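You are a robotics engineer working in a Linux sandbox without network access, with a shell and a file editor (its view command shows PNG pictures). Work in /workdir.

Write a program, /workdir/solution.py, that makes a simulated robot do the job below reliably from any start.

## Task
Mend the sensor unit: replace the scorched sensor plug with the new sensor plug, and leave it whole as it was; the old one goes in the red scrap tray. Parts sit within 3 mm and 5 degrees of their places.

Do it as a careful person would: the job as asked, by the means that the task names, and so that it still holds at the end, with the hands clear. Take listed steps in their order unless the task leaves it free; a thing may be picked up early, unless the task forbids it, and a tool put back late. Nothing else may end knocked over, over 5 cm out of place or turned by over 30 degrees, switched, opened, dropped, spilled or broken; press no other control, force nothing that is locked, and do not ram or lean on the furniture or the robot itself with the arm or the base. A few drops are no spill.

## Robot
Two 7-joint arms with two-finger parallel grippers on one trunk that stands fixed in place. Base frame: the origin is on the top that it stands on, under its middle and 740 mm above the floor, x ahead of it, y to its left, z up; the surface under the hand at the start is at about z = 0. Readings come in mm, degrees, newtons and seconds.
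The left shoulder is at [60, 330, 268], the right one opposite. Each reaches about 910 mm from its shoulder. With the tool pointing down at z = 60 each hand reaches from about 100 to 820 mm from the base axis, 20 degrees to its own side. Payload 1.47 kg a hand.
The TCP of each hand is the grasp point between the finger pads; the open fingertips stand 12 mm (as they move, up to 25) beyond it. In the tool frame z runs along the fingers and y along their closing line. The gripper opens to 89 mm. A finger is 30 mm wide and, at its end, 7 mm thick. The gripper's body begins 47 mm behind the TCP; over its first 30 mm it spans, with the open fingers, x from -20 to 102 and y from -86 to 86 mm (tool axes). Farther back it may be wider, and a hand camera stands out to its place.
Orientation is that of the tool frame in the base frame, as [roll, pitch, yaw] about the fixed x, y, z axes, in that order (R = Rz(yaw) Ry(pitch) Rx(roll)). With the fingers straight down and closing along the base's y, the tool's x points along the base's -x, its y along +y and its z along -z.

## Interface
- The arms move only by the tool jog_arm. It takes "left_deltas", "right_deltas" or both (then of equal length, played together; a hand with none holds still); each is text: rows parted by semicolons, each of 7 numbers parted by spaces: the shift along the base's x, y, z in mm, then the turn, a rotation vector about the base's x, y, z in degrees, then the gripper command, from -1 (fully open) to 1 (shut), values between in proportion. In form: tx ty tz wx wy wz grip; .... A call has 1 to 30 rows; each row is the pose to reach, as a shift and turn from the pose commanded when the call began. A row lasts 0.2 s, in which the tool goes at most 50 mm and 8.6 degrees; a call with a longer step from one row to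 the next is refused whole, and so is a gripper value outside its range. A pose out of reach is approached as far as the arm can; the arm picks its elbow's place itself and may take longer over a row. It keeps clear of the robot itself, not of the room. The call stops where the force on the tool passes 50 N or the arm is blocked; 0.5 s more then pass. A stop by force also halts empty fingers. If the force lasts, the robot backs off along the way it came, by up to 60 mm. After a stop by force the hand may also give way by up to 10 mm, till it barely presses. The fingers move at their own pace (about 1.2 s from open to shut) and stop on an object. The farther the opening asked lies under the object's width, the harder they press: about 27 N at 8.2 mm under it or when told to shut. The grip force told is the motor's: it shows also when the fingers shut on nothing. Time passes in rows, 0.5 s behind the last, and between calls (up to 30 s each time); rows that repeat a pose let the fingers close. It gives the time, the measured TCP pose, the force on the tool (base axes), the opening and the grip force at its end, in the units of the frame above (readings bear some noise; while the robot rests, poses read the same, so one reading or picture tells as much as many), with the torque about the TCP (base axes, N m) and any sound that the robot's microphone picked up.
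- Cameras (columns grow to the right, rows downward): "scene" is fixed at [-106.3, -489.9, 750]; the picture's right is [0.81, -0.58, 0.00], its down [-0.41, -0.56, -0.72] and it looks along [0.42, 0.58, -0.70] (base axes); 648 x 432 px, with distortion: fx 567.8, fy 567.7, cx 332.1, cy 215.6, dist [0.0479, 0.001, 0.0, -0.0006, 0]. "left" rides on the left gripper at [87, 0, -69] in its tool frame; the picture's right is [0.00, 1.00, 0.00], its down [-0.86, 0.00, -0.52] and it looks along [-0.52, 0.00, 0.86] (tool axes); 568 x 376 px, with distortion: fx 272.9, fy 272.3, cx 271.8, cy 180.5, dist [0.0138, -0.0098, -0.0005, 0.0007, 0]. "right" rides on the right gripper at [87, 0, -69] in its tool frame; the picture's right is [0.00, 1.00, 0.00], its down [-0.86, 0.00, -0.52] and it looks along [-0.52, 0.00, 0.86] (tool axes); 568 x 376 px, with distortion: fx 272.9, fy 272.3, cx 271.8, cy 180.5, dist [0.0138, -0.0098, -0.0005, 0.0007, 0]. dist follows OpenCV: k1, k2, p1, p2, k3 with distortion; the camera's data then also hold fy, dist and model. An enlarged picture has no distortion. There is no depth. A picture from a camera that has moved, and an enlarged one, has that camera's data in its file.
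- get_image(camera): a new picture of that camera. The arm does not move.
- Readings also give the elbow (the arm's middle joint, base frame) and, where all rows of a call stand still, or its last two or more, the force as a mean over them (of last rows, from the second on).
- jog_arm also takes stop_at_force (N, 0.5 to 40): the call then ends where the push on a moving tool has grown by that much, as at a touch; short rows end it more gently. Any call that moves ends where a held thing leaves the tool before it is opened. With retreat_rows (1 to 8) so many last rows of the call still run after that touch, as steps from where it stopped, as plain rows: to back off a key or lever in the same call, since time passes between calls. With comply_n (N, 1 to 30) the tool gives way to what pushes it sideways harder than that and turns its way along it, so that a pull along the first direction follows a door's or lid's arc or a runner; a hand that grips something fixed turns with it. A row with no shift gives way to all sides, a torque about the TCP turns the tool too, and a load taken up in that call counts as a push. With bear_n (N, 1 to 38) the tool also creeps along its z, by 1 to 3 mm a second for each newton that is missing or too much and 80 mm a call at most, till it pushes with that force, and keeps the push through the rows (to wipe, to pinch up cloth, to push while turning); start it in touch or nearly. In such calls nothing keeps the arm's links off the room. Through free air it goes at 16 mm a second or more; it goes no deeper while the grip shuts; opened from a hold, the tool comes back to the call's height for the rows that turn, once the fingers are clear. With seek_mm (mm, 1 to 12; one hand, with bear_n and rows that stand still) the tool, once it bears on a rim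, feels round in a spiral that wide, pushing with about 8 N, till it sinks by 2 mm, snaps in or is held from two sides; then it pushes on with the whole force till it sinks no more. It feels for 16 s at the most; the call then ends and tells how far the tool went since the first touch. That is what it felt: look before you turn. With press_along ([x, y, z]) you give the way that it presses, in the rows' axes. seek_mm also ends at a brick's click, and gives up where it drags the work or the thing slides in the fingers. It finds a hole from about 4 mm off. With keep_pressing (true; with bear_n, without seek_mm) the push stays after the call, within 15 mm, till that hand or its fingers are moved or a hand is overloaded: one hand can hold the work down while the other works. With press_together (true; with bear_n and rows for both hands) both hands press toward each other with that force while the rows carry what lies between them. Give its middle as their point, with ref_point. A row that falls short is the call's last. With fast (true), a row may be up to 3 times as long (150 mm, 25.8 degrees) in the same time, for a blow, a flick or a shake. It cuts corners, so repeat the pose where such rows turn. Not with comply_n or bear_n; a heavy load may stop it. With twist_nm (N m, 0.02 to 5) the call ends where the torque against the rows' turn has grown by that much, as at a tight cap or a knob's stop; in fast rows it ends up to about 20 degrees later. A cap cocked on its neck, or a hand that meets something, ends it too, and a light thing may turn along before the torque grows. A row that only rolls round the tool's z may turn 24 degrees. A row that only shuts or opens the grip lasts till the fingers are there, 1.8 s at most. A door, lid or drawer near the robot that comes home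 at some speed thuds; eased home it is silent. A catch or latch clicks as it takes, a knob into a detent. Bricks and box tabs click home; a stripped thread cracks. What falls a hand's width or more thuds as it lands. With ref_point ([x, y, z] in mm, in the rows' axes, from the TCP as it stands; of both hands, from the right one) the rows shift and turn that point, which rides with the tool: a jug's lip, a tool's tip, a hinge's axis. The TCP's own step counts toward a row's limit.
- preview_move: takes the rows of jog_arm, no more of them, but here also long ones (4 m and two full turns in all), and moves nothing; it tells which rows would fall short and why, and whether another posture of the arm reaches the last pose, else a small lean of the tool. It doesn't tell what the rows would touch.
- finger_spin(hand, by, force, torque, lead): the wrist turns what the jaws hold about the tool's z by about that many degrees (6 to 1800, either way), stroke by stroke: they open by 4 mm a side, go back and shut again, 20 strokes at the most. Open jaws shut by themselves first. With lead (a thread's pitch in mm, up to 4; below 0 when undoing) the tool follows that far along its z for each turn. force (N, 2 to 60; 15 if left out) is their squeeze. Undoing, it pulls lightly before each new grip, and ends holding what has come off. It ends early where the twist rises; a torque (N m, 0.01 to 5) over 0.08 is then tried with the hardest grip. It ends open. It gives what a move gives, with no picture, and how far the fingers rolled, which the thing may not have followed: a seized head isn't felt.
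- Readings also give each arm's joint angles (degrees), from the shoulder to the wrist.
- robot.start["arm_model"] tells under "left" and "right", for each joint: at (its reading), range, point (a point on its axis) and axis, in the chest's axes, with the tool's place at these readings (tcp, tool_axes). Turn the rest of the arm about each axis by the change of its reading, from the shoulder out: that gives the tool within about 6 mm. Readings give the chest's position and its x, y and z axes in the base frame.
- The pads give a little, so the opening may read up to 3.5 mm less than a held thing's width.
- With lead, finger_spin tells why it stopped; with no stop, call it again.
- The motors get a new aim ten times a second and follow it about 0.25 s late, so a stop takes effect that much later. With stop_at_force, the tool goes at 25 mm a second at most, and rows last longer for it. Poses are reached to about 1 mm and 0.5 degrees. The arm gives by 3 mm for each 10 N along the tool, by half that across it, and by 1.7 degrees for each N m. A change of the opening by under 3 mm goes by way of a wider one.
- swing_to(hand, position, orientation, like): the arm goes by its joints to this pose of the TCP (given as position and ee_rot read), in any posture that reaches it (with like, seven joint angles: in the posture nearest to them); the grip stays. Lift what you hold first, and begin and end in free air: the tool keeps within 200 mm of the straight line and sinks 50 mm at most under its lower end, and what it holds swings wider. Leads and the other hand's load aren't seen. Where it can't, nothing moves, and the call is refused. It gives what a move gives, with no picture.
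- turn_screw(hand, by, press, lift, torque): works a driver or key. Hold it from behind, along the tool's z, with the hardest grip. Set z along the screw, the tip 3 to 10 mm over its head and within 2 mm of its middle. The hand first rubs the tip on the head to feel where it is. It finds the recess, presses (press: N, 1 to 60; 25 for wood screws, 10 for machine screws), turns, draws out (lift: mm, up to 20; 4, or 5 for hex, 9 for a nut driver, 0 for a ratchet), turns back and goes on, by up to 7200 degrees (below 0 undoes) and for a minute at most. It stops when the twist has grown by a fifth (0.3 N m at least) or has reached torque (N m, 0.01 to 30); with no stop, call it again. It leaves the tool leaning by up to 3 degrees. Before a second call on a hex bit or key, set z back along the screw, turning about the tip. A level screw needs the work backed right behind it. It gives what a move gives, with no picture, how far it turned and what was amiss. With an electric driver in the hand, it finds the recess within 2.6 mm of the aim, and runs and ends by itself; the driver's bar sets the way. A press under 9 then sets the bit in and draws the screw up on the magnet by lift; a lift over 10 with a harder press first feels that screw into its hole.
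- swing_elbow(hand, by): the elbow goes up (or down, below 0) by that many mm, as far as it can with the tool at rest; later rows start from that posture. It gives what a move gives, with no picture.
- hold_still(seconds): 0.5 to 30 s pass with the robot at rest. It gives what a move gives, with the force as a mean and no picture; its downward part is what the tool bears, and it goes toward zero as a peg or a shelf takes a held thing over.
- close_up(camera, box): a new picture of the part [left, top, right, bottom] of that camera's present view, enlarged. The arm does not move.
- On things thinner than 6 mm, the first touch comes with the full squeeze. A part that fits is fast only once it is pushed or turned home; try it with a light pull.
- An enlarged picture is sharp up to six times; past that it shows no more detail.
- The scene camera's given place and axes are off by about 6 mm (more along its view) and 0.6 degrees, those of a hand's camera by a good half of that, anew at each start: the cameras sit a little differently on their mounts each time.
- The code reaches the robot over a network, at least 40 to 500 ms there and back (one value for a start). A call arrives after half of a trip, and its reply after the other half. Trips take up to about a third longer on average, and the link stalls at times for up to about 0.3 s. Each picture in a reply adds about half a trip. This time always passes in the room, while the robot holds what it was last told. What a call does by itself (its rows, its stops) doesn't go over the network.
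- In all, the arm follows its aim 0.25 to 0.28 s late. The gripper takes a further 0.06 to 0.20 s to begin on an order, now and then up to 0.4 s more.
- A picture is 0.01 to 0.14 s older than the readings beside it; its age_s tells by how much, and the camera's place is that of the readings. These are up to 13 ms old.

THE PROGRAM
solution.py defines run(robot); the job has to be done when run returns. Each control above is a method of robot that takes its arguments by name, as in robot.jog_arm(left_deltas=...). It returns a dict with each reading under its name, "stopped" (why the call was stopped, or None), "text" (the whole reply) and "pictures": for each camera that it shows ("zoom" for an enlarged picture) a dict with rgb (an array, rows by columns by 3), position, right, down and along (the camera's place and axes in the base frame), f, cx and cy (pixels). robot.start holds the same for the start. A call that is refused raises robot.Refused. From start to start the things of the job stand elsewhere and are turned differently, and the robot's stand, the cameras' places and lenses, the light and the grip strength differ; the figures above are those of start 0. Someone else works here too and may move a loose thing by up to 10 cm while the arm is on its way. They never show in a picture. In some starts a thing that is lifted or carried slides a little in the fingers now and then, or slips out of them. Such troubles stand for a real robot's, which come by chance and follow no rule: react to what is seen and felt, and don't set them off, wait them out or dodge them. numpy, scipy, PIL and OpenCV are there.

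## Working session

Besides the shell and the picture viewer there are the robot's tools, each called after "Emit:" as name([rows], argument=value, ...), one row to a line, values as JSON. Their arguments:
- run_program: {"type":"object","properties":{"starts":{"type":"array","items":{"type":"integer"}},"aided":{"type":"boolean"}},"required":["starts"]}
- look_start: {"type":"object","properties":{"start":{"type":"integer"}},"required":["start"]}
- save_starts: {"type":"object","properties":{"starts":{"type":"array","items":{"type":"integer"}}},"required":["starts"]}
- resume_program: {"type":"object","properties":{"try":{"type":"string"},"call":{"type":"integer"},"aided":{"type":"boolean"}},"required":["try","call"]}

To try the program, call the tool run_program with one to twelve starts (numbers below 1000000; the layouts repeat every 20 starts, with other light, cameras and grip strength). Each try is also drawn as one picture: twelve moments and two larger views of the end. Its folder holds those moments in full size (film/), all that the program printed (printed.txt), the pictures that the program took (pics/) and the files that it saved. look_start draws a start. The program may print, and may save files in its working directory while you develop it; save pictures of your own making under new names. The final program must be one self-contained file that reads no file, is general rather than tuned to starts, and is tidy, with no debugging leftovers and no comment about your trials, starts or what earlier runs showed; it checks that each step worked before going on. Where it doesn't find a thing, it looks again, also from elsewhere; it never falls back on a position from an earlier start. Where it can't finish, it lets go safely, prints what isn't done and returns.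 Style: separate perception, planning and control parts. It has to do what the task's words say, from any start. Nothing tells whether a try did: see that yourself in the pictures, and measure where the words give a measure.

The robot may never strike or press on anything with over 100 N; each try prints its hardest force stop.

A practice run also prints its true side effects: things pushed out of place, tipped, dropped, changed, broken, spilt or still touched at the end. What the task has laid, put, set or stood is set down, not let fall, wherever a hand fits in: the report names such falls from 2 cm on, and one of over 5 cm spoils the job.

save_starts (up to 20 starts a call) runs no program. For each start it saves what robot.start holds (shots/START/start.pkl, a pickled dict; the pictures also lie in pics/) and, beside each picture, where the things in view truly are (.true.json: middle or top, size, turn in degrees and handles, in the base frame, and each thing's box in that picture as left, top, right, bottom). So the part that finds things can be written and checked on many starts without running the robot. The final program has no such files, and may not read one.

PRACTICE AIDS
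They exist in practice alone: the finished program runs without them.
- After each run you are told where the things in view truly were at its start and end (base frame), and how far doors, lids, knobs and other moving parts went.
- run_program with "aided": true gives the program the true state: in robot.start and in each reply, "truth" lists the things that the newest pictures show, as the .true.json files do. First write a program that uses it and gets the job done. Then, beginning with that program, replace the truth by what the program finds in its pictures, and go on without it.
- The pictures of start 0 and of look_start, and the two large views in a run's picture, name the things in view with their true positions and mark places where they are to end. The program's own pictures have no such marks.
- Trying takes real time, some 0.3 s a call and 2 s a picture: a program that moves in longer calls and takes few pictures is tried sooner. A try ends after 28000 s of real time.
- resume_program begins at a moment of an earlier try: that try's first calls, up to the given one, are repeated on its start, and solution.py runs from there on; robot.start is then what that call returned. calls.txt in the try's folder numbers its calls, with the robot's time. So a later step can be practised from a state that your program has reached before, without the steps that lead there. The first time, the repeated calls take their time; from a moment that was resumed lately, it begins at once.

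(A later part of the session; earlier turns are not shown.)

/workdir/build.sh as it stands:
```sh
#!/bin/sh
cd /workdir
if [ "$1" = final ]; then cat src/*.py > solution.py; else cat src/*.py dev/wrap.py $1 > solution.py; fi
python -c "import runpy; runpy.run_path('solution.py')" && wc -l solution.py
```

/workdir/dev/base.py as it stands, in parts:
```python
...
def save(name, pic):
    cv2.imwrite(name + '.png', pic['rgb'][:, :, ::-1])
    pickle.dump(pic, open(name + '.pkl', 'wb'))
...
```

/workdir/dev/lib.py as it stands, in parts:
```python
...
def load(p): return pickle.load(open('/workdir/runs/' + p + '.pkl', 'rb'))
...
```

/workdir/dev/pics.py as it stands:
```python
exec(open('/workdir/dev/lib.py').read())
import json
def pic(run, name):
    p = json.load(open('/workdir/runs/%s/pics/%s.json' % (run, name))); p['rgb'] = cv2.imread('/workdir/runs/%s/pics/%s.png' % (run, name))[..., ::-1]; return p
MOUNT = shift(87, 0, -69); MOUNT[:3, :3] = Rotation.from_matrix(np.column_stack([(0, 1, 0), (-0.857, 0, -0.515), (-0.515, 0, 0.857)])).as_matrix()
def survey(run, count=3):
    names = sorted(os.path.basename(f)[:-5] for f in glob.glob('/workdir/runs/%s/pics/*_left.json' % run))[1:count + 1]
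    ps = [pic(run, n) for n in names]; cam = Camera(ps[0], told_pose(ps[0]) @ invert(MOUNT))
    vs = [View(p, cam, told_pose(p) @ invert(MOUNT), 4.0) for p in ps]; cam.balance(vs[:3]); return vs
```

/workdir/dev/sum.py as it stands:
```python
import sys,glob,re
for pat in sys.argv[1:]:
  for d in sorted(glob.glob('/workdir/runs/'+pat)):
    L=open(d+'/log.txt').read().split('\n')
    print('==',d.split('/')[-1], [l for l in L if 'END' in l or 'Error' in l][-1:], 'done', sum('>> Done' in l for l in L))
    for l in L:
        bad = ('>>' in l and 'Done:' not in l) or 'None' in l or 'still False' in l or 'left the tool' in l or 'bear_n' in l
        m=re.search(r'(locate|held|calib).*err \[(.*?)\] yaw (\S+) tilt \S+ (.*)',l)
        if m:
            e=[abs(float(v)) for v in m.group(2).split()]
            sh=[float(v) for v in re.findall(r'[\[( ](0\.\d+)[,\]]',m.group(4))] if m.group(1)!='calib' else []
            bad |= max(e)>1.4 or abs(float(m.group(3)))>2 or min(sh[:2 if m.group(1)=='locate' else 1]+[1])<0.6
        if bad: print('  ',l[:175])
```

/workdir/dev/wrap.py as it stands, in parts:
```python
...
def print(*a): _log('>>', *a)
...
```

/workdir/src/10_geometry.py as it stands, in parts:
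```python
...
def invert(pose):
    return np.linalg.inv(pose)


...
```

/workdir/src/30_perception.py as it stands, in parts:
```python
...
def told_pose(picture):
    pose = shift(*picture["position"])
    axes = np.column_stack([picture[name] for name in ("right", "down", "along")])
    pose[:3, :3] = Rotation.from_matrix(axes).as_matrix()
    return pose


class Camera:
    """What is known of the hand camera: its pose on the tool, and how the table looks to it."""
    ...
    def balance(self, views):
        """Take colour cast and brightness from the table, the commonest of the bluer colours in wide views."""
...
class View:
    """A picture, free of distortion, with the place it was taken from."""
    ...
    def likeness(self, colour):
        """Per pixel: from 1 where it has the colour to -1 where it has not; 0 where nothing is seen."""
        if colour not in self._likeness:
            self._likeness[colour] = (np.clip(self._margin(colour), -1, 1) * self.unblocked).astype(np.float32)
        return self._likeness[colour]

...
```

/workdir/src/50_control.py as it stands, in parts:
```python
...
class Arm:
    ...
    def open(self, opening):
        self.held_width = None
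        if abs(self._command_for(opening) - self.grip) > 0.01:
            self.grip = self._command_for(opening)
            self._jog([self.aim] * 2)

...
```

Emit:
save_starts(starts=[1060,1061,1062,1063,1064,1065,1066,1067,1068,1069,1070,1071,1072,1073,1074,1075,1076,1077,1078,1079])

```text
shots/1060: start.pkl, pics/000_scene.true.json, pics/000_right.true.json, pics/000_left.true.json
shots/1061: start.pkl, pics/000_scene.true.json, pics/000_right.true.json, pics/000_left.true.json
shots/1062: start.pkl, pics/000_scene.true.json, pics/000_right.true.json, pics/000_left.true.json
shots/1063: start.pkl, pics/000_scene.true.json, pics/000_right.true.json, pics/000_left.true.json
shots/1064: start.pkl, pics/000_scene.true.json, pics/000_right.true.json, pics/000_left.true.json
shots/1065: start.pkl, pics/000_scene.true.json, pics/000_right.true.json, pics/000_left.true.json
shots/1066: start.pkl, pics/000_scene.true.json, pics/000_right.true.json, pics/000_left.true.json
shots/1067: start.pkl, pics/000_scene.true.json, pics/000_right.true.json, pics/000_left.true.json
shots/1068: start.pkl, pics/000_scene.true.json, pics/000_right.true.json, pics/000_left.true.json
shots/1069: start.pkl, pics/000_scene.true.json, pics/000_right.true.json, pics/000_left.true.json
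shots/1070: start.pkl, pics/000_scene.true.json, pics/000_right.true.json, pics/000_left.true.json
shots/1071: start.pkl, pics/000_scene.true.json, pics/000_right.true.json, pics/000_left.true.json
shots/1072: start.pkl, pics/000_scene.true.json, pics/000_right.true.json, pics/000_left.true.json
shots/1073: start.pkl, pics/000_scene.true.json, pics/000_right.true.json, pics/000_left.true.json
shots/1074: start.pkl, pics/000_scene.true.json, pics/000_right.true.json, pics/000_left.true.json
shots/1075: start.pkl, pics/000_scene.true.json, pics/000_right.true.json, pics/000_left.true.json
shots/1076: start.pkl, pics/000_scene.true.json, pics/000_right.true.json, pics/000_left.true.json
shots/1077: start.pkl, pics/000_scene.true.json, pics/000_right.true.json, pics/000_left.true.json
shots/1078: start.pkl, pics/000_scene.true.json, pics/000_right.true.json, pics/000_left.true.json
shots/1079: start.pkl, pics/000_scene.true.json, pics/000_right.true.json, pics/000_left.true.json
```

Emit:
save_starts(starts=[1080,1081,1082,1083,1084,1085,1086,1087,1088,1089,1090,1091,1092,1093,1094,1095,1096,1097,1098,1099])

```text
shots/1080: start.pkl, pics/000_scene.true.json, pics/000_right.true.json, pics/000_left.true.json
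shots/1081: start.pkl, pics/000_scene.true.json, pics/000_right.true.json, pics/000_left.true.json
shots/1082: start.pkl, pics/000_scene.true.json, pics/000_right.true.json, pics/000_left.true.json
shots/1083: start.pkl, pics/000_scene.true.json, pics/000_right.true.json, pics/000_left.true.json
shots/1084: start.pkl, pics/000_scene.true.json, pics/000_right.true.json, pics/000_left.true.json
shots/1085: start.pkl, pics/000_scene.true.json, pics/000_right.true.json, pics/000_left.true.json
shots/1086: start.pkl, pics/000_scene.true.json, pics/000_right.true.json, pics/000_left.true.json
shots/1087: start.pkl, pics/000_scene.true.json, pics/000_right.true.json, pics/000_left.true.json
shots/1088: start.pkl, pics/000_scene.true.json, pics/000_right.true.json, pics/000_left.true.json
shots/1089: start.pkl, pics/000_scene.true.json, pics/000_right.true.json, pics/000_left.true.json
shots/1090: start.pkl, pics/000_scene.true.json, pics/000_right.true.json, pics/000_left.true.json
shots/1091: start.pkl, pics/000_scene.true.json, pics/000_right.true.json, pics/000_left.true.json
shots/1092: start.pkl, pics/000_scene.true.json, pics/000_right.true.json, pics/000_left.true.json
shots/1093: start.pkl, pics/000_scene.true.json, pics/000_right.true.json, pics/000_left.true.json
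shots/1094: start.pkl, pics/000_scene.true.json, pics/000_right.true.json, pics/000_left.true.json
shots/1095: start.pkl, pics/000_scene.true.json, pics/000_right.true.json, pics/000_left.true.json
shots/1096: start.pkl, pics/000_scene.true.json, pics/000_right.true.json, pics/000_left.true.json
shots/1097: start.pkl, pics/000_scene.true.json, pics/000_right.true.json, pics/000_left.true.json
shots/1098: start.pkl, pics/000_scene.true.json, pics/000_right.true.json, pics/000_left.true.json
shots/1099: start.pkl, pics/000_scene.true.json, pics/000_right.true.json, pics/000_left.true.json
```

```bash
cd /workdir; cat > dev/t23.py <<'EOF'
exec(open('/workdir/dev/pics.py').read())
rows=[]
for s in list(range(1000,1100)):
    p=pickle.load(open('/workdir/shots/%d/start.pkl'%s,'rb'))['pictures']['left']
    tool=told_pose(p)@invert(MOUNT); cam=Camera(p,tool); v=View(p,cam,tool,88.0); cam.balance([v])
    rgb=p['rgb'].astype(np.float32); g=rgb.mean(axis=2)
    tab=(v.likeness('table')>0.5); tab=ndimage.binary_erosion(tab,iterations=4)
    hp=g-cv2.GaussianBlur(g,(0,0),1.5)
    grain=1.48*np.median(np.abs(hp[tab])) if tab.any() else -1
    g1=cv2.GaussianBlur(g,(0,0),0.6); g2=cv2.GaussianBlur(g,(0,0),2.0)
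    m1=np.hypot(*np.gradient(g1)); m2=np.hypot(*np.gradient(g2))
    sharp=np.percentile(m1,99.5)/np.percentile(m2,99.5)
    sat=(rgb.max(axis=2)>=253).mean()
    rows.append((s,*cam.cast,math.exp(cam.table_brightness),grain,sharp,sat,tab.mean(),p['f']))
R=np.array(rows); np.save('/workdir/tmp/ext.npy',R)
names='cast_r cast_b bright grain sharp sat table f'.split()
for i,n in enumerate(names,1):
    o=np.argsort(R[:,i]); print(n,'med %.3f'%np.median(R[:,i]),'low',[(int(R[k,0]),round(R[k,i],3)) for k in o[:4]],'high',[(int(R[k,0]),round(R[k,i],3)) for k in o[-4:]])
EOF
python dev/t23.py 2>&1 | sed 's/np.float64//g'
```

```text
cast_r med -0.005 low [(1060, (-0.085)), (1004, (-0.075)), (1033, (-0.065)), (1075, (-0.065))] high [(1092, (0.075)), (1056, (0.125)), (1007, (0.195)), (1027, (0.195))]
cast_b med 0.015 low [(1007, (-0.145)), (1027, (-0.125)), (1056, (-0.055)), (1040, (-0.055))] high [(1080, (0.075)), (1049, (0.075)), (1041, (0.085)), (1084, (0.095))]
bright med 121.960 low [(1077, (74.816)), (1067, (86.59)), (1040, (87.838)), (1026, (94.489))] high [(1095, (154.669)), (1043, (159.974)), (1072, (172.12)), (1009, (173.883))]
grain med 0.691 low [(1017, (0.625)), (1080, (0.634)), (1082, (0.635)), (1023, (0.636))] high [(1074, (0.81)), (1009, (0.849)), (1027, (1.053)), (1007, (1.078))]
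sharp med 2.206 low [(1035, (1.626)), (1056, (1.628)), (1066, (1.663)), (1028, (1.674))] high [(1037, (2.727)), (1040, (2.728)), (1058, (2.75)), (1000, (2.765))]
sat med 0.000 low [(1003, (0.0)), (1007, (0.0)), (1006, (0.0)), (1015, (0.0))] high [(1059, (0.017)), (1095, (0.021)), (1024, (0.028)), (1072, (0.211))]
table med 0.375 low [(1067, (0.139)), (1077, (0.162)), (1097, (0.17)), (1017, (0.205))] high [(1075, (0.475)), (1048, (0.484)), (1007, (0.651)), (1027, (0.681))]
f med 272.900 low [(1000, (272.9)), (1001, (272.9)), (1002, (272.9)), (1003, (272.9))] high [(1096, (272.9)), (1097, (272.9)), (1098, (272.9)), (1099, (272.9))]
```

```bash
cd /workdir; python - <<'EOF'
import cv2, numpy as np
ss=[1007,1027,1056,1077,1067,1072,1009,1035,1084]
ims=[]
for s in ss:
    im=cv2.imread('shots/%d/pics/000_left.png'%s); im=cv2.resize(im,(426,282),interpolation=cv2.INTER_AREA); cv2.putText(im,str(s),(5,20),0,0.7,(0,0,255),2); ims.append(im)
cv2.imwrite('tmp/a.png',np.vstack([np.hstack(ims[i:i+3]) for i in (0,3,6)]))
EOF
```

```text
(no output)
```

View /workdir/tmp/a.png

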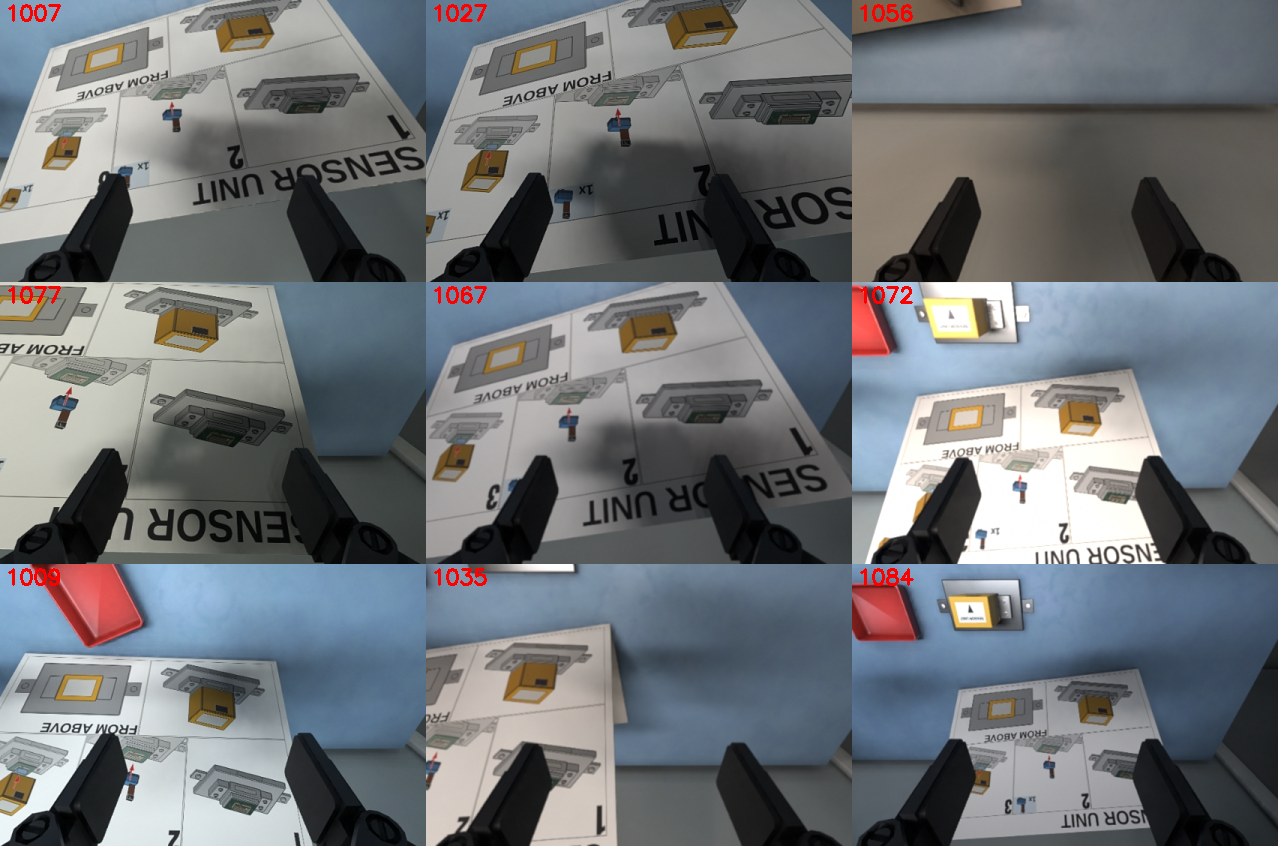

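```bash
cd /workdir; cat > dev/t24.py <<'EOF'
exec(open('/workdir/dev/pics.py').read())
out=[]
for d in sorted(glob.glob('/workdir/runs/04[1-5]_*')):
    run=os.path.basename(d)
    try: vs=survey(run)
    except Exception as e: continue
    out.append((run,round(float(np.mean([(v.likeness('table')>0).mean() for v in vs])),2),np.round(vs[0].camera.cast,2).tolist()))
out.sort(key=lambda r:r[1]); print(out[:5],out[-2:])
EOF
python dev/t24.py; ./build.sh
```

```text
[('041_start203', 0.48, [0.05999999865889549, -0.019999999552965164]), ('041_start207', 0.48, [-0.0, 0.019999999552965164]), ('043_start213', 0.48, [-0.019999999552965164, 0.03999999910593033]), ('043_start216', 0.48, [-0.0, -0.0]), ('041_start200', 0.49, [-0.019999999552965164, -0.0])] [('045_start218', 0.61, [0.18000000715255737, -0.07999999821186066]), ('043_start211', 0.62, [0.019999999552965164, -0.03999999910593033])]
1843 solution.py
```

Emit:
run_program(starts=[1056,1072,1009,1077,1035,1084,1060,1067,1040,1066])

```text
start 1056: the program ran to its end; ended at 412 s after 247 calls; force stops 0; side effects: none; picture: runs/050_start1056/film.png
truly, at the start (base frame, mm): unit cover middle [205.0, -40.0, 58.0], turned -90.0 degrees; red scrap tray top [215.0, -240.0, 3.0], turned -90.0 degrees; sensor unit leaflet middle [420.0, -115.0, 133.0], turned -82.0 degrees; red scrap tray middle [215.0, -240.0, 15.0], turned -90.0 degrees; sensor board middle [267.0, -423.0, 17.0], turned -91.0 degrees; sensor board middle [267.0, -497.0, 17.0], turned -87.0 degrees; sensor board middle [183.0, -423.0, 17.0], turned -88.0 degrees; board rest middle [225.0, -460.0, 6.0], turned -90.0 degrees
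truly, at the end (base frame, mm): unit cover middle [205.0, -40.0, 58.0], turned -90.0 degrees; scorched sensor plug middle [212.0, -239.0, 23.0], turned -94.0 degrees; red scrap tray top [215.0, -240.0, 3.0], turned -90.0 degrees; sensor unit leaflet middle [420.0, -115.0, 133.0], turned -82.0 degrees; red scrap tray middle [215.0, -240.0, 15.0], turned -90.0 degrees; sensor board middle [267.0, -497.0, 17.0], turned -87.0 degrees; sensor board middle [183.0, -497.0, 17.0], turned -93.0 degrees; board carrier middle [200.0, -720.0, 31.0], turned -90.0 degrees; clamp bar middle [320.0, -720.0, 17.0], turned -90.0 degrees; bar rest middle [320.0, -720.0, 6.0], turned -90.0 degrees; board rest middle [225.0, -460.0, 6.0], turned -90.0 degrees; carrier leaflet middle [504.0, -720.0, 133.0], turned -90.0 degrees; sensor board middle [267.0, -423.0, 17.0], turned -91.0 degrees; sensor board middle [183.0, -423.0, 17.0], turned -88.0 degrees

start 1072: the program ran to its end; ended at 294 s after 177 calls; force stops 0; side effects: none; picture: runs/050_start1072/film.png
truly, at the start (base frame, mm): new sensor plug middle [178.0, 5.0, 19.0], turned 79.0 degrees; unit cover middle [305.0, 10.0, 58.0], turned -90.0 degrees; red scrap tray top [315.0, -190.0, 3.0], turned -90.0 degrees; sensor unit leaflet middle [519.0, 90.0, 133.0], turned -83.0 degrees; red scrap tray middle [315.0, -190.0, 15.0], turned -90.0 degrees; sensor board middle [367.0, -373.0, 17.0], turned -91.0 degrees; sensor board middle [283.0, -373.0, 17.0], turned -88.0 degrees; board rest middle [325.0, -410.0, 6.0], turned -90.0 degrees; sensor board middle [367.0, -447.0, 17.0], turned -87.0 degrees; sensor board middle [283.0, -447.0, 17.0], turned -93.0 degrees
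truly, at the end (base frame, mm): unit cover middle [305.0, 10.0, 58.0], turned -90.0 degrees; scorched sensor plug middle [318.0, -191.0, 23.0], turned -102.0 degrees; red scrap tray top [315.0, -190.0, 3.0], turned -90.0 degrees; sensor unit leaflet middle [519.0, 90.0, 133.0], turned -83.0 degrees; red scrap tray middle [315.0, -190.0, 15.0], turned -90.0 degrees; board carrier middle [300.0, -670.0, 31.0], turned -90.0 degrees; sensor board middle [283.0, -447.0, 17.0], turned -93.0 degrees; clamp bar middle [420.0, -670.0, 17.0], turned -90.0 degrees; sensor board middle [367.0, -447.0, 17.0], turned -87.0 degrees; bar rest middle [420.0, -670.0, 6.0], turned -90.0 degrees; board rest middle [325.0, -410.0, 6.0], turned -90.0 degrees; sensor board middle [283.0, -373.0, 17.0], turned -88.0 degrees; sensor board middle [367.0, -373.0, 17.0], turned -91.0 degrees

start 1009: the program ran to its end; ended at 390 s after 225 calls; force stops 0; side effects: none; picture: runs/050_start1009/film.png
truly, at the start (base frame, mm): new sensor plug middle [101.0, 17.0, 19.0], turned -43.0 degrees; unit cover middle [255.0, 10.0, 58.0], turned -90.0 degrees; red scrap tray top [372.0, 11.0, 3.0], turned 21.0 degrees; sensor unit leaflet middle [563.0, 73.0, 133.0], turned -92.0 degrees; red scrap tray middle [372.0, 11.0, 15.0], turned 21.0 degrees; sensor board middle [317.0, -373.0, 17.0], turned -91.0 degrees; board rest middle [275.0, -410.0, 6.0], turned -90.0 degrees; sensor board middle [317.0, -447.0, 17.0], turned -87.0 degrees
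truly, at the end (base frame, mm): unit cover middle [255.0, 10.0, 58.0], turned -90.0 degrees; scorched sensor plug middle [370.0, 11.0, 23.0], turned -78.0 degrees; red scrap tray top [372.0, 11.0, 3.0], turned 21.0 degrees; red scrap tray middle [372.0, 11.0, 15.0], turned 21.0 degrees; sensor unit leaflet middle [563.0, 73.0, 133.0], turned -92.0 degrees; board carrier middle [250.0, -670.0, 31.0], turned -90.0 degrees; clamp bar middle [370.0, -670.0, 17.0], turned -90.0 degrees; sensor board middle [233.0, -447.0, 17.0], turned -93.0 degrees; sensor board middle [317.0, -447.0, 17.0], turned -87.0 degrees; bar rest middle [370.0, -670.0, 6.0], turned -90.0 degrees; board rest middle [275.0, -410.0, 6.0], turned -90.0 degrees; carrier leaflet middle [554.0, -670.0, 133.0], turned -90.0 degrees; sensor board middle [233.0, -373.0, 17.0], turned -88.0 degrees; sensor board middle [317.0, -373.0, 17.0], turned -91.0 degrees

start 1077: the program ran to its end; ended at 307 s after 201 calls; force stops 0; side effects: none; picture: runs/050_start1077/film.png
truly, at the start (base frame, mm): new sensor plug middle [132.0, 18.0, 19.0], turned -93.0 degrees; unit cover middle [255.0, 60.0, 58.0], turned -90.0 degrees; red scrap tray top [265.0, -140.0, 3.0], turned -90.0 degrees; sensor unit leaflet middle [468.0, 156.0, 133.0], turned -92.0 degrees; red scrap tray middle [265.0, -140.0, 15.0], turned -90.0 degrees; sensor board middle [317.0, -323.0, 17.0], turned -91.0 degrees; sensor board middle [233.0, -323.0, 17.0], turned -88.0 degrees; board rest middle [275.0, -360.0, 6.0], turned -90.0 degrees; sensor board middle [317.0, -397.0, 17.0], turned -87.0 degrees; sensor board middle [233.0, -397.0, 17.0], turned -93.0 degrees
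truly, at the end (base frame, mm): unit cover middle [255.0, 60.0, 58.0], turned -90.0 degrees; scorched sensor plug middle [259.0, -137.0, 23.0], turned -75.0 degrees; red scrap tray top [265.0, -140.0, 3.0], turned -90.0 degrees; sensor unit leaflet middle [468.0, 156.0, 133.0], turned -92.0 degrees; red scrap tray middle [265.0, -140.0, 15.0], turned -90.0 degrees; board carrier middle [250.0, -620.0, 31.0], turned -90.0 degrees; clamp bar middle [370.0, -620.0, 17.0], turned -90.0 degrees; bar rest middle [370.0, -620.0, 6.0], turned -90.0 degrees; sensor board middle [233.0, -397.0, 17.0], turned -93.0 degrees; carrier leaflet middle [554.0, -620.0, 133.0], turned -90.0 degrees; sensor board middle [317.0, -397.0, 17.0], turned -87.0 degrees; board rest middle [275.0, -360.0, 6.0], turned -90.0 degrees

start 1035: the program ran to its end; ended at 300 s after 180 calls; force stops 0; side effects: none; picture: runs/050_start1035/film.png
truly, at the start (base frame, mm): unit cover middle [305.0, 10.0, 58.0], turned -90.0 degrees; red scrap tray top [315.0, -190.0, 3.0], turned -90.0 degrees; sensor unit leaflet middle [538.0, -73.0, 133.0], turned -82.0 degrees; red scrap tray middle [315.0, -190.0, 15.0], turned -90.0 degrees; sensor board middle [367.0, -373.0, 17.0], turned -91.0 degrees; sensor board middle [283.0, -373.0, 17.0], turned -88.0 degrees; board rest middle [325.0, -410.0, 6.0], turned -90.0 degrees; sensor board middle [367.0, -447.0, 17.0], turned -87.0 degrees; sensor board middle [283.0, -447.0, 17.0], turned -93.0 degrees
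truly, at the end (base frame, mm): unit cover middle [305.0, 10.0, 58.0], turned -90.0 degrees; scorched sensor plug middle [316.0, -188.0, 23.0], turned -101.0 degrees; red scrap tray top [315.0, -190.0, 3.0], turned -90.0 degrees; sensor unit leaflet middle [538.0, -73.0, 133.0], turned -82.0 degrees; red scrap tray middle [315.0, -190.0, 15.0], turned -90.0 degrees; board carrier middle [300.0, -670.0, 31.0], turned -90.0 degrees; sensor board middle [283.0, -447.0, 17.0], turned -93.0 degrees; clamp bar middle [420.0, -670.0, 17.0], turned -90.0 degrees; sensor board middle [367.0, -447.0, 17.0], turned -87.0 degrees; bar rest middle [420.0, -670.0, 6.0], turned -90.0 degrees; board rest middle [325.0, -410.0, 6.0], turned -90.0 degrees; sensor board middle [283.0, -373.0, 17.0], turned -88.0 degrees; sensor board middle [367.0, -373.0, 17.0], turned -91.0 degrees

start 1084: the program ran to its end; ended at 321 s after 209 calls; force stops 0; side effects: none; picture: runs/050_start1084/film.png
truly, at the start (base frame, mm): new sensor plug middle [220.0, 33.0, 19.0], turned 156.0 degrees; unit cover middle [305.0, 60.0, 58.0], turned -90.0 degrees; red scrap tray top [315.0, -140.0, 3.0], turned -90.0 degrees; red scrap tray middle [315.0, -140.0, 15.0], turned -90.0 degrees; sensor unit leaflet middle [557.0, 183.0, 133.0], turned -83.0 degrees; sensor board middle [367.0, -323.0, 17.0], turned -91.0 degrees; sensor board middle [283.0, -323.0, 17.0], turned -88.0 degrees; board rest middle [325.0, -360.0, 6.0], turned -90.0 degrees; sensor board middle [367.0, -397.0, 17.0], turned -87.0 degrees; sensor board middle [283.0, -397.0, 17.0], turned -93.0 degrees
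truly, at the end (base frame, mm): unit cover middle [305.0, 60.0, 58.0], turned -90.0 degrees; scorched sensor plug middle [312.0, -140.0, 23.0], turned -112.0 degrees; red scrap tray top [315.0, -140.0, 3.0], turned -90.0 degrees; sensor unit leaflet middle [557.0, 183.0, 133.0], turned -83.0 degrees; red scrap tray middle [315.0, -140.0, 15.0], turned -90.0 degrees; board carrier middle [300.0, -620.0, 31.0], turned -90.0 degrees; clamp bar middle [420.0, -620.0, 17.0], turned -90.0 degrees; bar rest middle [420.0, -620.0, 6.0], turned -90.0 degrees; sensor board middle [283.0, -397.0, 17.0], turned -93.0 degrees; sensor board middle [367.0, -397.0, 17.0], turned -87.0 degrees

start 1060: the program ran to its end; ended at 327 s after 201 calls; force stops 0; side effects: none; picture: runs/050_start1060/film.png
truly, at the start (base frame, mm): new sensor plug middle [350.0, 173.0, 19.0], turned -55.0 degrees; unit cover middle [205.0, -40.0, 58.0], turned -90.0 degrees; sensor unit leaflet middle [450.0, -81.0, 133.0], turned -96.0 degrees; sensor board middle [267.0, -497.0, 17.0], turned -87.0 degrees; board rest middle [225.0, -460.0, 6.0], turned -90.0 degrees; red scrap tray middle [215.0, -240.0, 15.0], turned -90.0 degrees; carrier leaflet middle [504.0, -720.0, 133.0], turned -90.0 degrees
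truly, at the end (base frame, mm): new sensor plug middle [204.0, -40.0, 59.0], turned -91.0 degrees; unit cover middle [205.0, -40.0, 58.0], turned -90.0 degrees; scorched sensor plug middle [211.0, -249.0, 23.0], turned -141.0 degrees; red scrap tray top [215.0, -240.0, 3.0], turned -90.0 degrees; sensor unit leaflet middle [450.0, -81.0, 133.0], turned -96.0 degrees; red scrap tray middle [215.0, -240.0, 15.0], turned -90.0 degrees; sensor board middle [267.0, -497.0, 17.0], turned -87.0 degrees; sensor board middle [183.0, -497.0, 17.0], turned -93.0 degrees; board carrier middle [200.0, -720.0, 31.0], turned -90.0 degrees; clamp bar middle [320.0, -720.0, 17.0], turned -90.0 degrees; bar rest middle [320.0, -720.0, 6.0], turned -90.0 degrees; board rest middle [225.0, -460.0, 6.0], turned -90.0 degrees; carrier leaflet middle [504.0, -720.0, 133.0], turned -90.0 degrees; sensor board middle [267.0, -423.0, 17.0], turned -91.0 degrees; sensor board middle [183.0, -423.0, 17.0], turned -88.0 degrees

start 1067: the program ran to its end; ended at 283 s after 184 calls; force stops 0; side effects: none; picture: runs/050_start1067/film.png
truly, at the start (base frame, mm): new sensor plug middle [251.0, 166.0, 19.0], turned -115.0 degrees; unit cover middle [205.0, 10.0, 58.0], turned -90.0 degrees; red scrap tray top [215.0, -190.0, 3.0], turned -90.0 degrees; sensor unit leaflet middle [437.0, 144.0, 133.0], turned -76.0 degrees; red scrap tray middle [215.0, -190.0, 15.0], turned -90.0 degrees; sensor board middle [267.0, -373.0, 17.0], turned -91.0 degrees; sensor board middle [183.0, -373.0, 17.0], turned -88.0 degrees
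truly, at the end (base frame, mm): unit cover middle [205.0, 10.0, 58.0], turned -90.0 degrees; scorched sensor plug middle [219.0, -184.0, 23.0], turned -99.0 degrees; red scrap tray top [215.0, -190.0, 3.0], turned -90.0 degrees; sensor unit leaflet middle [437.0, 144.0, 133.0], turned -76.0 degrees; red scrap tray middle [215.0, -190.0, 15.0], turned -90.0 degrees; board carrier middle [200.0, -670.0, 31.0], turned -90.0 degrees; clamp bar middle [320.0, -670.0, 17.0], turned -90.0 degrees; bar rest middle [320.0, -670.0, 6.0], turned -90.0 degrees; carrier leaflet middle [504.0, -670.0, 133.0], turned -90.0 degrees; sensor board middle [267.0, -447.0, 17.0], turned -87.0 degrees; sensor board middle [183.0, -447.0, 17.0], turned -93.0 degrees; board rest middle [225.0, -410.0, 6.0], turned -90.0 degrees; sensor board middle [267.0, -373.0, 17.0], turned -91.0 degrees; sensor board middle [183.0, -373.0, 17.0], turned -88.0 degrees

start 1040: the program ran to its end; ended at 309 s after 202 calls; force stops 0; side effects: none; picture: runs/050_start1040/film.png
truly, at the start (base frame, mm): new sensor plug middle [350.0, 173.0, 19.0], turned -55.0 degrees; unit cover middle [205.0, -40.0, 58.0], turned -90.0 degrees; sensor unit leaflet middle [450.0, -81.0, 133.0], turned -96.0 degrees; red scrap tray middle [215.0, -240.0, 15.0], turned -90.0 degrees; sensor board middle [267.0, -423.0, 17.0], turned -91.0 degrees; sensor board middle [267.0, -497.0, 17.0], turned -87.0 degrees; board rest middle [225.0, -460.0, 6.0], turned -90.0 degrees
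truly, at the end (base frame, mm): unit cover middle [205.0, -40.0, 58.0], turned -90.0 degrees; scorched sensor plug middle [211.0, -236.0, 23.0], turned -96.0 degrees; red scrap tray top [215.0, -240.0, 3.0], turned -90.0 degrees; sensor unit leaflet middle [450.0, -81.0, 133.0], turned -96.0 degrees; red scrap tray middle [215.0, -240.0, 15.0], turned -90.0 degrees; sensor board middle [267.0, -497.0, 17.0], turned -87.0 degrees; sensor board middle [183.0, -497.0, 17.0], turned -93.0 degrees; board carrier middle [200.0, -720.0, 31.0], turned -90.0 degrees; clamp bar middle [320.0, -720.0, 17.0], turned -90.0 degrees; bar rest middle [320.0, -720.0, 6.0], turned -90.0 degrees; board rest middle [225.0, -460.0, 6.0], turned -90.0 degrees; carrier leaflet middle [504.0, -720.0, 133.0], turned -90.0 degrees; sensor board middle [267.0, -423.0, 17.0], turned -91.0 degrees; sensor board middle [183.0, -423.0, 17.0], turned -88.0 degrees

start 1066: the program ran to its end; ended at 334 s after 201 calls; force stops 0; side effects: none; picture: runs/050_start1066/film.png
truly, at the start (base frame, mm): new sensor plug middle [412.0, 32.0, 19.0], turned -119.0 degrees; unit cover middle [255.0, -40.0, 58.0], turned -90.0 degrees; red scrap tray top [265.0, -240.0, 3.0], turned -90.0 degrees; sensor unit leaflet middle [546.0, 51.0, 133.0], turned -89.0 degrees; red scrap tray middle [265.0, -240.0, 15.0], turned -90.0 degrees; sensor board middle [317.0, -423.0, 17.0], turned -91.0 degrees; sensor board middle [233.0, -423.0, 17.0], turned -88.0 degrees; board rest middle [275.0, -460.0, 6.0], turned -90.0 degrees; sensor board middle [317.0, -497.0, 17.0], turned -87.0 degrees; sensor board middle [233.0, -497.0, 17.0], turned -93.0 degrees
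truly, at the end (base frame, mm): new sensor plug middle [254.0, -40.0, 59.0], turned -90.0 degrees; unit cover middle [255.0, -40.0, 58.0], turned -90.0 degrees; scorched sensor plug middle [261.0, -241.0, 23.0], turned -97.0 degrees; red scrap tray top [265.0, -240.0, 3.0], turned -90.0 degrees; sensor unit leaflet middle [546.0, 51.0, 133.0], turned -89.0 degrees; red scrap tray middle [265.0, -240.0, 15.0], turned -90.0 degrees; sensor board middle [233.0, -497.0, 17.0], turned -93.0 degrees; board carrier middle [250.0, -720.0, 31.0], turned -90.0 degrees; sensor board middle [317.0, -497.0, 17.0], turned -87.0 degrees; clamp bar middle [370.0, -720.0, 17.0], turned -90.0 degrees; board rest middle [275.0, -460.0, 6.0], turned -90.0 degrees; sensor board middle [233.0, -423.0, 17.0], turned -88.0 degrees; sensor board middle [317.0, -423.0, 17.0], turned -91.0 degrees; bar rest middle [370.0, -720.0, 6.0], turned -90.0 degrees; carrier leaflet middle [554.0, -720.0, 133.0], turned -90.0 degrees
```

```bash
cd /workdir; for d in runs/050_*; do echo "== $d: $(cat $d/printed.txt | tr '\n' '|' | cut -c1-600)"; done; python dev/sum.py '050_*' | cut -c1-400 | head -80
```

```text
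== runs/050_start1009: 
== runs/050_start1035: 
== runs/050_start1040: 
== runs/050_start1056: 
== runs/050_start1060: 
== runs/050_start1066: 
== runs/050_start1067: 
== runs/050_start1072: 
== runs/050_start1077: 
== runs/050_start1084: 
== 050_start1009 [' 390.4 #225 END real 506s previews 40 j3 -19.7 45.8 j7 -161.6 60.7'] done 4
    313.5 #177 still False -0.64 19
    313.5 #177 >> Trying again: the cover is no longer where it was.
== 050_start1035 [' 299.4 #180 END real 361s previews 32 j3 -19.3 135.4 j7 -161.6 69.5'] done 4
    283.2 #169    SWING None [-57.6, 44.1, 135.4, 98.4, -32.0, 112.7, -106.8] -> [51.2, -21.8, -9.5, 101.2, -3.6, 100.2, -138.5] [29.5, 382.9, 556.4] [330.1, 120.3, 449.7] None
    284.5 #170 SHORT None [-0.1  0.1 -0.3] [-0.  -0.2  0.2] False
== 050_start1040 [' 308.9 #202 END real 387s previews 35 j3 -95.2 24.7 j7 -164.2 152.5'] done 4
== 050_start1056 [' 412.2 #247 END real 493s previews 45 j3 -95.7 86.5 j7 -174.4 102.2'] done 4
    207.8 #121    jog_arm {} [210.2, 80.0, 93.0] w 0.0 F [-0.5, 0.3, 0.5] ['stopped in row 14 (left hand): the held thing left the tool; the commanded pose is now the']
    207.8 #121 >> Trying again: the part slipped in the fingers.
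    274.7 #164    SWING None [124.7, -45.3, -45.1, 97.8, -33.0, 113.8, 74.6] -> [31.0, -21.5, 4.9, 101.3, 1.8, 100.1, -144.0] [9.2, 357.8, 561.8] [330.1, 120.3, 449.5] None
    275.9 #165 SHORT None [ 0.1  0.3 -0.4] [-5.000e-01 -1.000e-01 -1.798e+02] False
    301.5 #178    SWING None [-24.0, -31.7, 39.0, 99.7, 19.9, 105.1, 46.7] -> [29.9, -21.3, 5.6, 101.0, 2.2, 100.3, -144.5] [6.7, 352.2, 558.4] [330.0, 120.2, 450.2] None
    302.7 #179 SHORT None [-0.1  0.1 -0.2] [0.000e+00 1.000e-01 1.494e+02] False
    341.3 #198    jog_arm {} [282.0, 153.7, 143.8] w 0.1 F [-0.9, -0.1, 0.1] ['heard: thud', 'stopped in row 15 (left hand): the held thing left the tool; the commanded pose is n
    341.3 #198 >> Trying again: the part slipped in the fingers.
== 050_start1060 [' 326.7 #201 END real 414s previews 35 j3 -23.3 53.2 j7 -161.7 152.6'] done 4
== 050_start1066 [' 334.1 #201 END real 430s previews 35 j3 -38.7 12.9 j7 -159.1 66.3'] done 4
== 050_start1067 [' 282.6 #184 END real 387s previews 32 j3 -20.2 135.1 j7 -161.2 62.6'] done 4
    197.3 #129    jog_arm {'bear_n': 15.0, 'seek_mm': 3.0} [204.9, 9.9, 71.1] w 23.9 F [0.5, -0.5, -0.5] ['the left tool went since the first touch: [-0.5, 0.4, -0.8]', 'heard: s
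    267.8 #173    SWING None [-53.6, 47.1, 135.1, 97.7, -34.4, 114.9, -103.9] -> [51.3, -21.8, -9.4, 101.2, -3.7, 100.2, -138.3] [26.2, 379.9, 558.9] [329.9, 119.6, 449.7] None
    268.9 #174 SHORT None [-0.3 -0.5 -0.3] [ 0.1 -0.5 -0.2] False
== 050_start1072 [' 293.8 #177 END real 362s previews 31 j3 -34.7 24.2 j7 -153.0 60.4'] done 4
== 050_start1077 [' 307.4 #201 END real 410s previews 35 j3 -74.0 -2.3 j7 -154.0 98.8'] done 4
== 050_start1084 [' 321.1 #209 END real 398s previews 36 j3 -30.6 19.0 j7 -156.0 51.4'] done 4
    143.4 #91 >> Trying again: the part slipped in the fingers.
```

```bash
cd /workdir; ls runs/050_start1084 | head -30; cat dev/wrap.py | head -90; grep -c "" runs/050_start1084/log.txt; sed -n '/143.4/,+14p' runs/050_start1084/log.txt | cut -c1-200 | head -30
```

```text
01_survey.pkl
02_calib.pkl
03_locate.pkl
04_still.pkl
05_locate.pkl
06_locate.pkl
07_still.pkl
08_standing.pkl
09_locate.pkl
10_standing.pkl
11_still.pkl
12_standing.pkl
13_locate.pkl
14_standing.pkl
15_locate.pkl
16_still.pkl
17_held.pkl
18_locate.pkl
19_locate.pkl
20_still.pkl
21_held.pkl
22_locate.pkl
calls.txt
film
film.png
log.txt
pics
printed.txt
solution.py


# ---------------- development wrapper (not part of the final program)
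import pickle as _pickle, time as _time, builtins as _b, traceback as _tb
_S = {'truth': None, 't': 0.0, 'n': 0, 'calls': 0, 'pv': 0}
_NAMES = {COVER: 'unit cover', NEW_PLUG: 'new sensor plug', OLD_PLUG: 'scorched sensor plug', TRAY: 'red scrap tray'}
def _log(*a):
    with open('log.txt', 'a') as f: f.write('%6.1f #%d ' % (_S['t'], _S['calls']) + ' '.join(map(str, a)) + '\n')
def print(*a): _log('>>', *a)
def _true(part):
    T = _S['truth']
    if not T: return None
    for t in T if isinstance(T, list) else T['things']:
        if t['name'] == _NAMES.get(part) and 'centre' in t: return t
def _desc(part, pose):
    if pose is None: return 'None'
    mid = {COVER: (0, 0, 26), TRAY: (0, 0, 15)}.get(part, (-1, 0, 19))
    c = apply(pose, mid); t = _true(part)
    s = '%s hd %.1f lean %.1f' % (np.round(c, 1), heading(pose), slope(pose[2, 2]))
    if t: s += ' | err %s yaw %.0f tilt %s' % (np.round(c - t['centre'], 1), wrap(heading(pose) - t['yaw'] - 90), t['tilt'])
    return s
def _dump(tag, **kw):
    _S['n'] += 1
    for v in kw.get('views', []): v._likeness = {}
    out = {k: v for k, v in kw.items() if k != 'views'}
    out['views'] = [dict(rgb=v.rgb.round().clip(0, 255).astype(np.uint8), f=v.focal[0], fy=v.focal[1], cx=v.centre[0], cy=v.centre[1], tool=v.tool, opening=v.opening, mount=v.camera.mount, told=v.camera.told_mount, cast=v.camera.cast, level=v.camera.table_brightness) for v in kw.get('views', [])]
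    out['truth'] = _S['truth']
    _pickle.dump(out, open('%02d_%s.pkl' % (_S['n'], tag), 'wb'))
    return _S['n']
class _Proxy:
    def __init__(s, r): s._r = r; s.start = r.start; s.Refused = r.Refused
    def __getattr__(s, n):
        f = getattr(s._r, n)
        def call(**kw):
            rep = f(**kw); _S['calls'] += 1
            if rep.get('truth'): _S['truth'] = rep['truth']
            if 't' in rep: _S['t'] = rep['t']
            if 'left_joint angles' in rep: _S.setdefault('j', []).append(rep['left_joint angles']); n == 'swing_to' and _log('   SWING None', _S['j'][-2], '->', rep['left_joint angles'], rep['left_elbow'], rep['left_position'], rep['stopped'])
            if n == 'preview_move':
                _S['pv'] += 1
                if 'every row is in reach' not in rep['text']: _log('   preview:', rep['text'][:110].replace('\n', ' '))
            else:
                extra = [l[:90] for l in rep['text'].split('\n') if l.startswith(('heard', 'stopped', 'the left', 'left hand out'))]
                if extra: _log('  ', n, {k: v for k, v in kw.items() if 'deltas' not in k and k != 'press_along'}, rep.get('left_position'), 'w', rep.get('left_grip_width'), 'F', rep.get('left_force'), extra)
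            return rep
        return call
def _spy(name, show):
    f = globals()[name]
    def g(*a, **k):
        t0 = _time.time(); r = f(*a, **k); show(r, _time.time() - t0, *a); return r
    globals()[name] = g
_spy('locate', lambda r, dt, part, views, point, exp: _log('locate', part.name[:8], _desc(part, r[0]), [round(share_of(part, [v], r[0]), 2) for v in views], 'm%.2f' % r[1], '' if r[1] > SURE_MERIT else 'None', _dump('locate', part=part.name, views=views, point=point, pose=r[0], expected=exp)))
_spy('locate_held', lambda r, dt, part, view, exp: _log('held', part.name[:8], _desc(part, r), r is not None and (round(share_of(part, [view], r), 2), np.round((invert(exp) @ r)[:3, 3], 1), round(angle_between(exp, r), 1)), _dump('held', part=part.name, views=[view], expected=exp, pose=r)))
_spy('is_still_at', lambda r, dt, part, view, pose: _log('still', r, round(share_of(part, [view], pose), 2), _dump('still', part=part.name, views=[view], pose=pose)))
_spy('calibrate', lambda r, dt, cam, views, guess: _log('calib', _desc(COVER, r), np.round((invert(cam.told_mount) @ cam.mount)[:3, 3], 1), len(views), '%.1fs' % dt, _dump('calib', views=views, guess=guess, pose=r)))
_spy('locate_leaflet', lambda r, dt, views: _log('leaflet', r is not None and np.round([*r[:2, 3], heading(r)]), '%.1fs' % dt, _dump('survey', views=views, pose=r)))
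_standing = Worker.standing
def _st(self, part, views, height=0.0):
    r = _standing(self, part, views, height)
    _log('standing', part.name[:8], _desc(part, r), r is not None and [round(share_of(part, [v], r), 2) for v in views], len(views) == 1 and _dump('standing', part=part.name, views=views, pose=r)); return r
Worker.standing = _st
_shut = Arm.shut
def _sh(self, width):
    r = _shut(self, width); _log('shut', 'ROUGH None' if width.__self__.rough else round(width.__self__.width, 1), self.opening, np.round(self.pose[:3, 3], 1), 'hd %.0f tilt %.0f' % (heading(self.pose), slope(-self.pose[2, 2]))); return r
Arm.shut = _sh
_take = Arm._take_pose_as_aim
def _tk(self):
    if not self.stopped: _log('SHORT None', np.round((self.pose - self.aim)[:3, 3], 1), np.round(rotation_between(self.aim, self.pose), 1), self.strained)
    _take(self)
Arm._take_pose_as_aim = _tk
_follow = Arm.follow
def _fl(self, poses):
    top = max(p[2, 3] for p in poses)
    if self.held_width and top > 185: _log('HIGH None', round(top), np.round(self.aim[:3, 3]), np.round(poses[-1][:3, 3]), 'hd %.0f -> %.0f' % (heading(self.aim), heading(poses[-1])))
    _follow(self, poses)
Arm.follow = _fl
_run = run
def run(robot):
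    t0 = _time.time()
    try: _run(_Proxy(robot))
    except Exception: _log(_tb.format_exc()); raise
    j = np.array(_S.get('j', [[0] * 7]))
    _log('END real %.0fs previews %d' % (_time.time() - t0, _S['pv']), 'j3', j[:, 2].min(), j[:, 2].max(), 'j7', j[:, 6].min(), j[:, 6].max())
44
 143.4 #91    jog_arm {'stop_at_force': 3.5} [313.4, -139.9, 49.6] w 9.9 F [0.5, -0.2, 1.0] ['stopped in row 7 (left hand): the force on the tool changed by as much as was asked; the c']
 143.4 #91 >> Trying again: the part slipped in the fingers.
 153.5 #97    jog_arm {'stop_at_force': 3.5} [200.4, -140.7, 45.6] w 9.9 F [0.3, 0.2, 0.7] ['stopped in row 7 (left hand): the force on the tool changed by as much as was asked; the c']
 164.6 #108 locate scorched [ 197.9 -144.9   18.5] hd -34.3 lean 0.0 [0.92, 0.93] m1.60  9
 164.6 #109 standing scrap tr [ 313.3 -140.3   15. ] hd -0.7 lean 0.0 [0.81] 10
 172.5 #114 still True 0.96 11
 178.4 #116 shut 24 24.0 [ 198.8 -145.9   31.3] hd -34 tilt 0
 184.6 #121 standing scrap tr [ 314.9 -141.6   15. ] hd -179.9 lean 0.0 [0.79] 12
 192.2 #123    jog_arm {'stop_at_force': 3.5} [313.7, -140.4, 35.2] w 24.0 F [0.5, 0.6, 1.2] ['stopped in row 16 (left hand): the force on the tool changed by as much as was asked; the ']
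 202.9 #134 locate scorched [ 312.2 -140.    23.3] hd -20.5 lean 0.0 [0.93, 0.9] m1.52  13
 202.9 #135 standing scrap tr [ 315.9 -139.2   15. ] hd 0.3 lean 0.0 [0.88] 14
 202.9 #135 >> Done: put the scorched plug in the scrap tray.
 212.9 #143 locate new sens [220.2  33.5  19.5] hd -113.7 lean 0.0 [0.95, 0.92] m1.79  15
 221.7 #148 still True 0.94 16
 227.6 #150 shut 24 24.0 [220.   32.6  32.1] hd 66 tilt 0
```

```bash
cd /workdir; python - <<'EOF'
import glob,re,os
for f in sorted(glob.glob('runs/*/log.txt')):
    L=open(f).read().splitlines()
    for i,l in enumerate(L):
        if 'slipped in the fingers' in l:
            # next event
            seg=L[i+1:]
            k=next((j for j,m in enumerate(seg) if '>> ' in m),None)
            if k is not None and 'scorched' in seg[k]:
                shut=[m for m in seg[:k] if 'stop_at_force' in m]
                print(f,l[:40],len(shut),'|',L[i-1][:150])
EOF
```

```text
runs/015_start1/log.txt  134.1 #78 >> Trying again: the part sli 1 |  134.1 #78    jog_arm {} [311.9, -165.2, 101.3] w 0.0 F [-0.2, -0.4, 0.4] ['stopped in row 12 (left hand): the held thing left the tool; the commanded
runs/025_start100/log.txt  140.0 #88 >> Trying again: the part sli 1 |  140.0 #88    jog_arm {} [210.8, -201.2, 101.0] w 0.0 F [-0.7, -0.5, -0.8] ['stopped in row 12 (left hand): the held thing left the tool; the commande
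runs/025_start103/log.txt  150.5 #88 >> Trying again: the part sli 1 |  150.5 #88    jog_arm {} [208.3, -161.3, 298.4] w 0.0 F [-0.4, 0.1, -0.4] ['heard: thud, thud', 'stopped in row 19 (left hand): the held thing left th
runs/050_start1084/log.txt  143.4 #91 >> Trying again: the part sli 2 |  143.4 #91    jog_arm {'stop_at_force': 3.5} [313.4, -139.9, 49.6] w 9.9 F [0.5, -0.2, 1.0] ['stopped in row 7 (left hand): the force on the tool chan
```

```bash
cd /workdir; sed -n '80,110p' runs/025_start103/calls.txt | cut -c1-150; grep -n -B6 -A8 "slipped" runs/025_start103/log.txt | cut -c1-220 | head -40; cp solution.py tmp/dev_solution.py; printf 'def run(robot):\n    print(robot.hold_still(seconds=1)["text"][:300])\n' > tmp/idle.py
```

```text
80 133.6 s jog_arm
81 135.4 s jog_arm
82 136.6 s hold_still
83 136.8 s close_up
84 141.0 s jog_arm
85 142.8 s jog_arm
86 144.7 s jog_arm
87 145.9 s preview_move
88 150.5 s jog_arm
89 152.4 s jog_arm
90 153.8 s jog_arm
91 155.0 s hold_still
92 155.3 s preview_move
93 157.9 s jog_arm
94 159.2 s hold_still
95 159.4 s close_up
96 159.8 s preview_move
97 161.8 s jog_arm
98 163.0 s hold_still
99 163.2 s close_up
100 163.8 s preview_move
101 166.1 s jog_arm
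102 167.4 s hold_still
103 167.6 s get_image
104 168.1 s preview_move
105 170.5 s jog_arm
106 171.7 s hold_still
107 172.9 s hold_still
108 173.2 s close_up
109 173.6 s preview_move
110 175.6 s jog_arm
12- 114.5 #70 >> Done: take the cover off.
13- 127.5 #78 locate scorched [203.8 -40.   58.7] hd 1.1 lean 0.0 [0.97, 0.95] 5.3s 6
14- 136.6 #83 still True 0.95 7
15- 142.8 #85 shut 24 24.2 [204.4 -40.   71.6] hd 1 tilt 0
16- 144.7 #86    jog_arm {'stop_at_force': 25.0} [205.0, -40.1, 83.1] w 24.2 F [0.1, 0.4, 0.4] ['heard: pop']
17- 150.5 #88    jog_arm {} [208.3, -161.3, 298.4] w 0.0 F [-0.4, 0.1, -0.4] ['heard: thud, thud', 'stopped in row 19 (left hand): the held thing left the tool; the commanded pose is now the']
18: 150.5 #88 >> Trying again: the part slipped in the fingers.
19- 176.8 #112 locate scorched [204.9 -85.9  44.4] hd 0.2 lean 0.0 [0.96, 0.94] 3.5s 8
20- 189.3 #117 still True 0.94 9
21- 195.6 #119 shut 12.000000000000002 12.2 [206.6 -87.1  55.7] hd 90 tilt 0
22- 202.3 #124 standing scrap tr [ 217.6 -234.9   15. ] hd -180.0 lean 0.0 [0.86] 10
23- 206.0 #128 standing scrap tr [ 217.4 -237.6   15. ] hd 0.5 lean 0.0 [0.88] 11
24- 213.5 #130    jog_arm {'stop_at_force': 3.5} [218.4, -236.7, 36.0] w 12.2 F [-1.0, 0.5, 0.4] ['stopped in row 15 (left hand): the force on the tool changed by as much as was asked; the ']
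25- 221.2 #138    preview: left hand would fall short: row 4 (row 4: the arm would meet the other arm; short by 83.0 mm and 0.0 degrees; 
26- 221.2 #139    preview: left hand would fall short: row 6 (row 6: the arm would meet the other arm; short by 79.0 mm and 0.0 degrees; 
```

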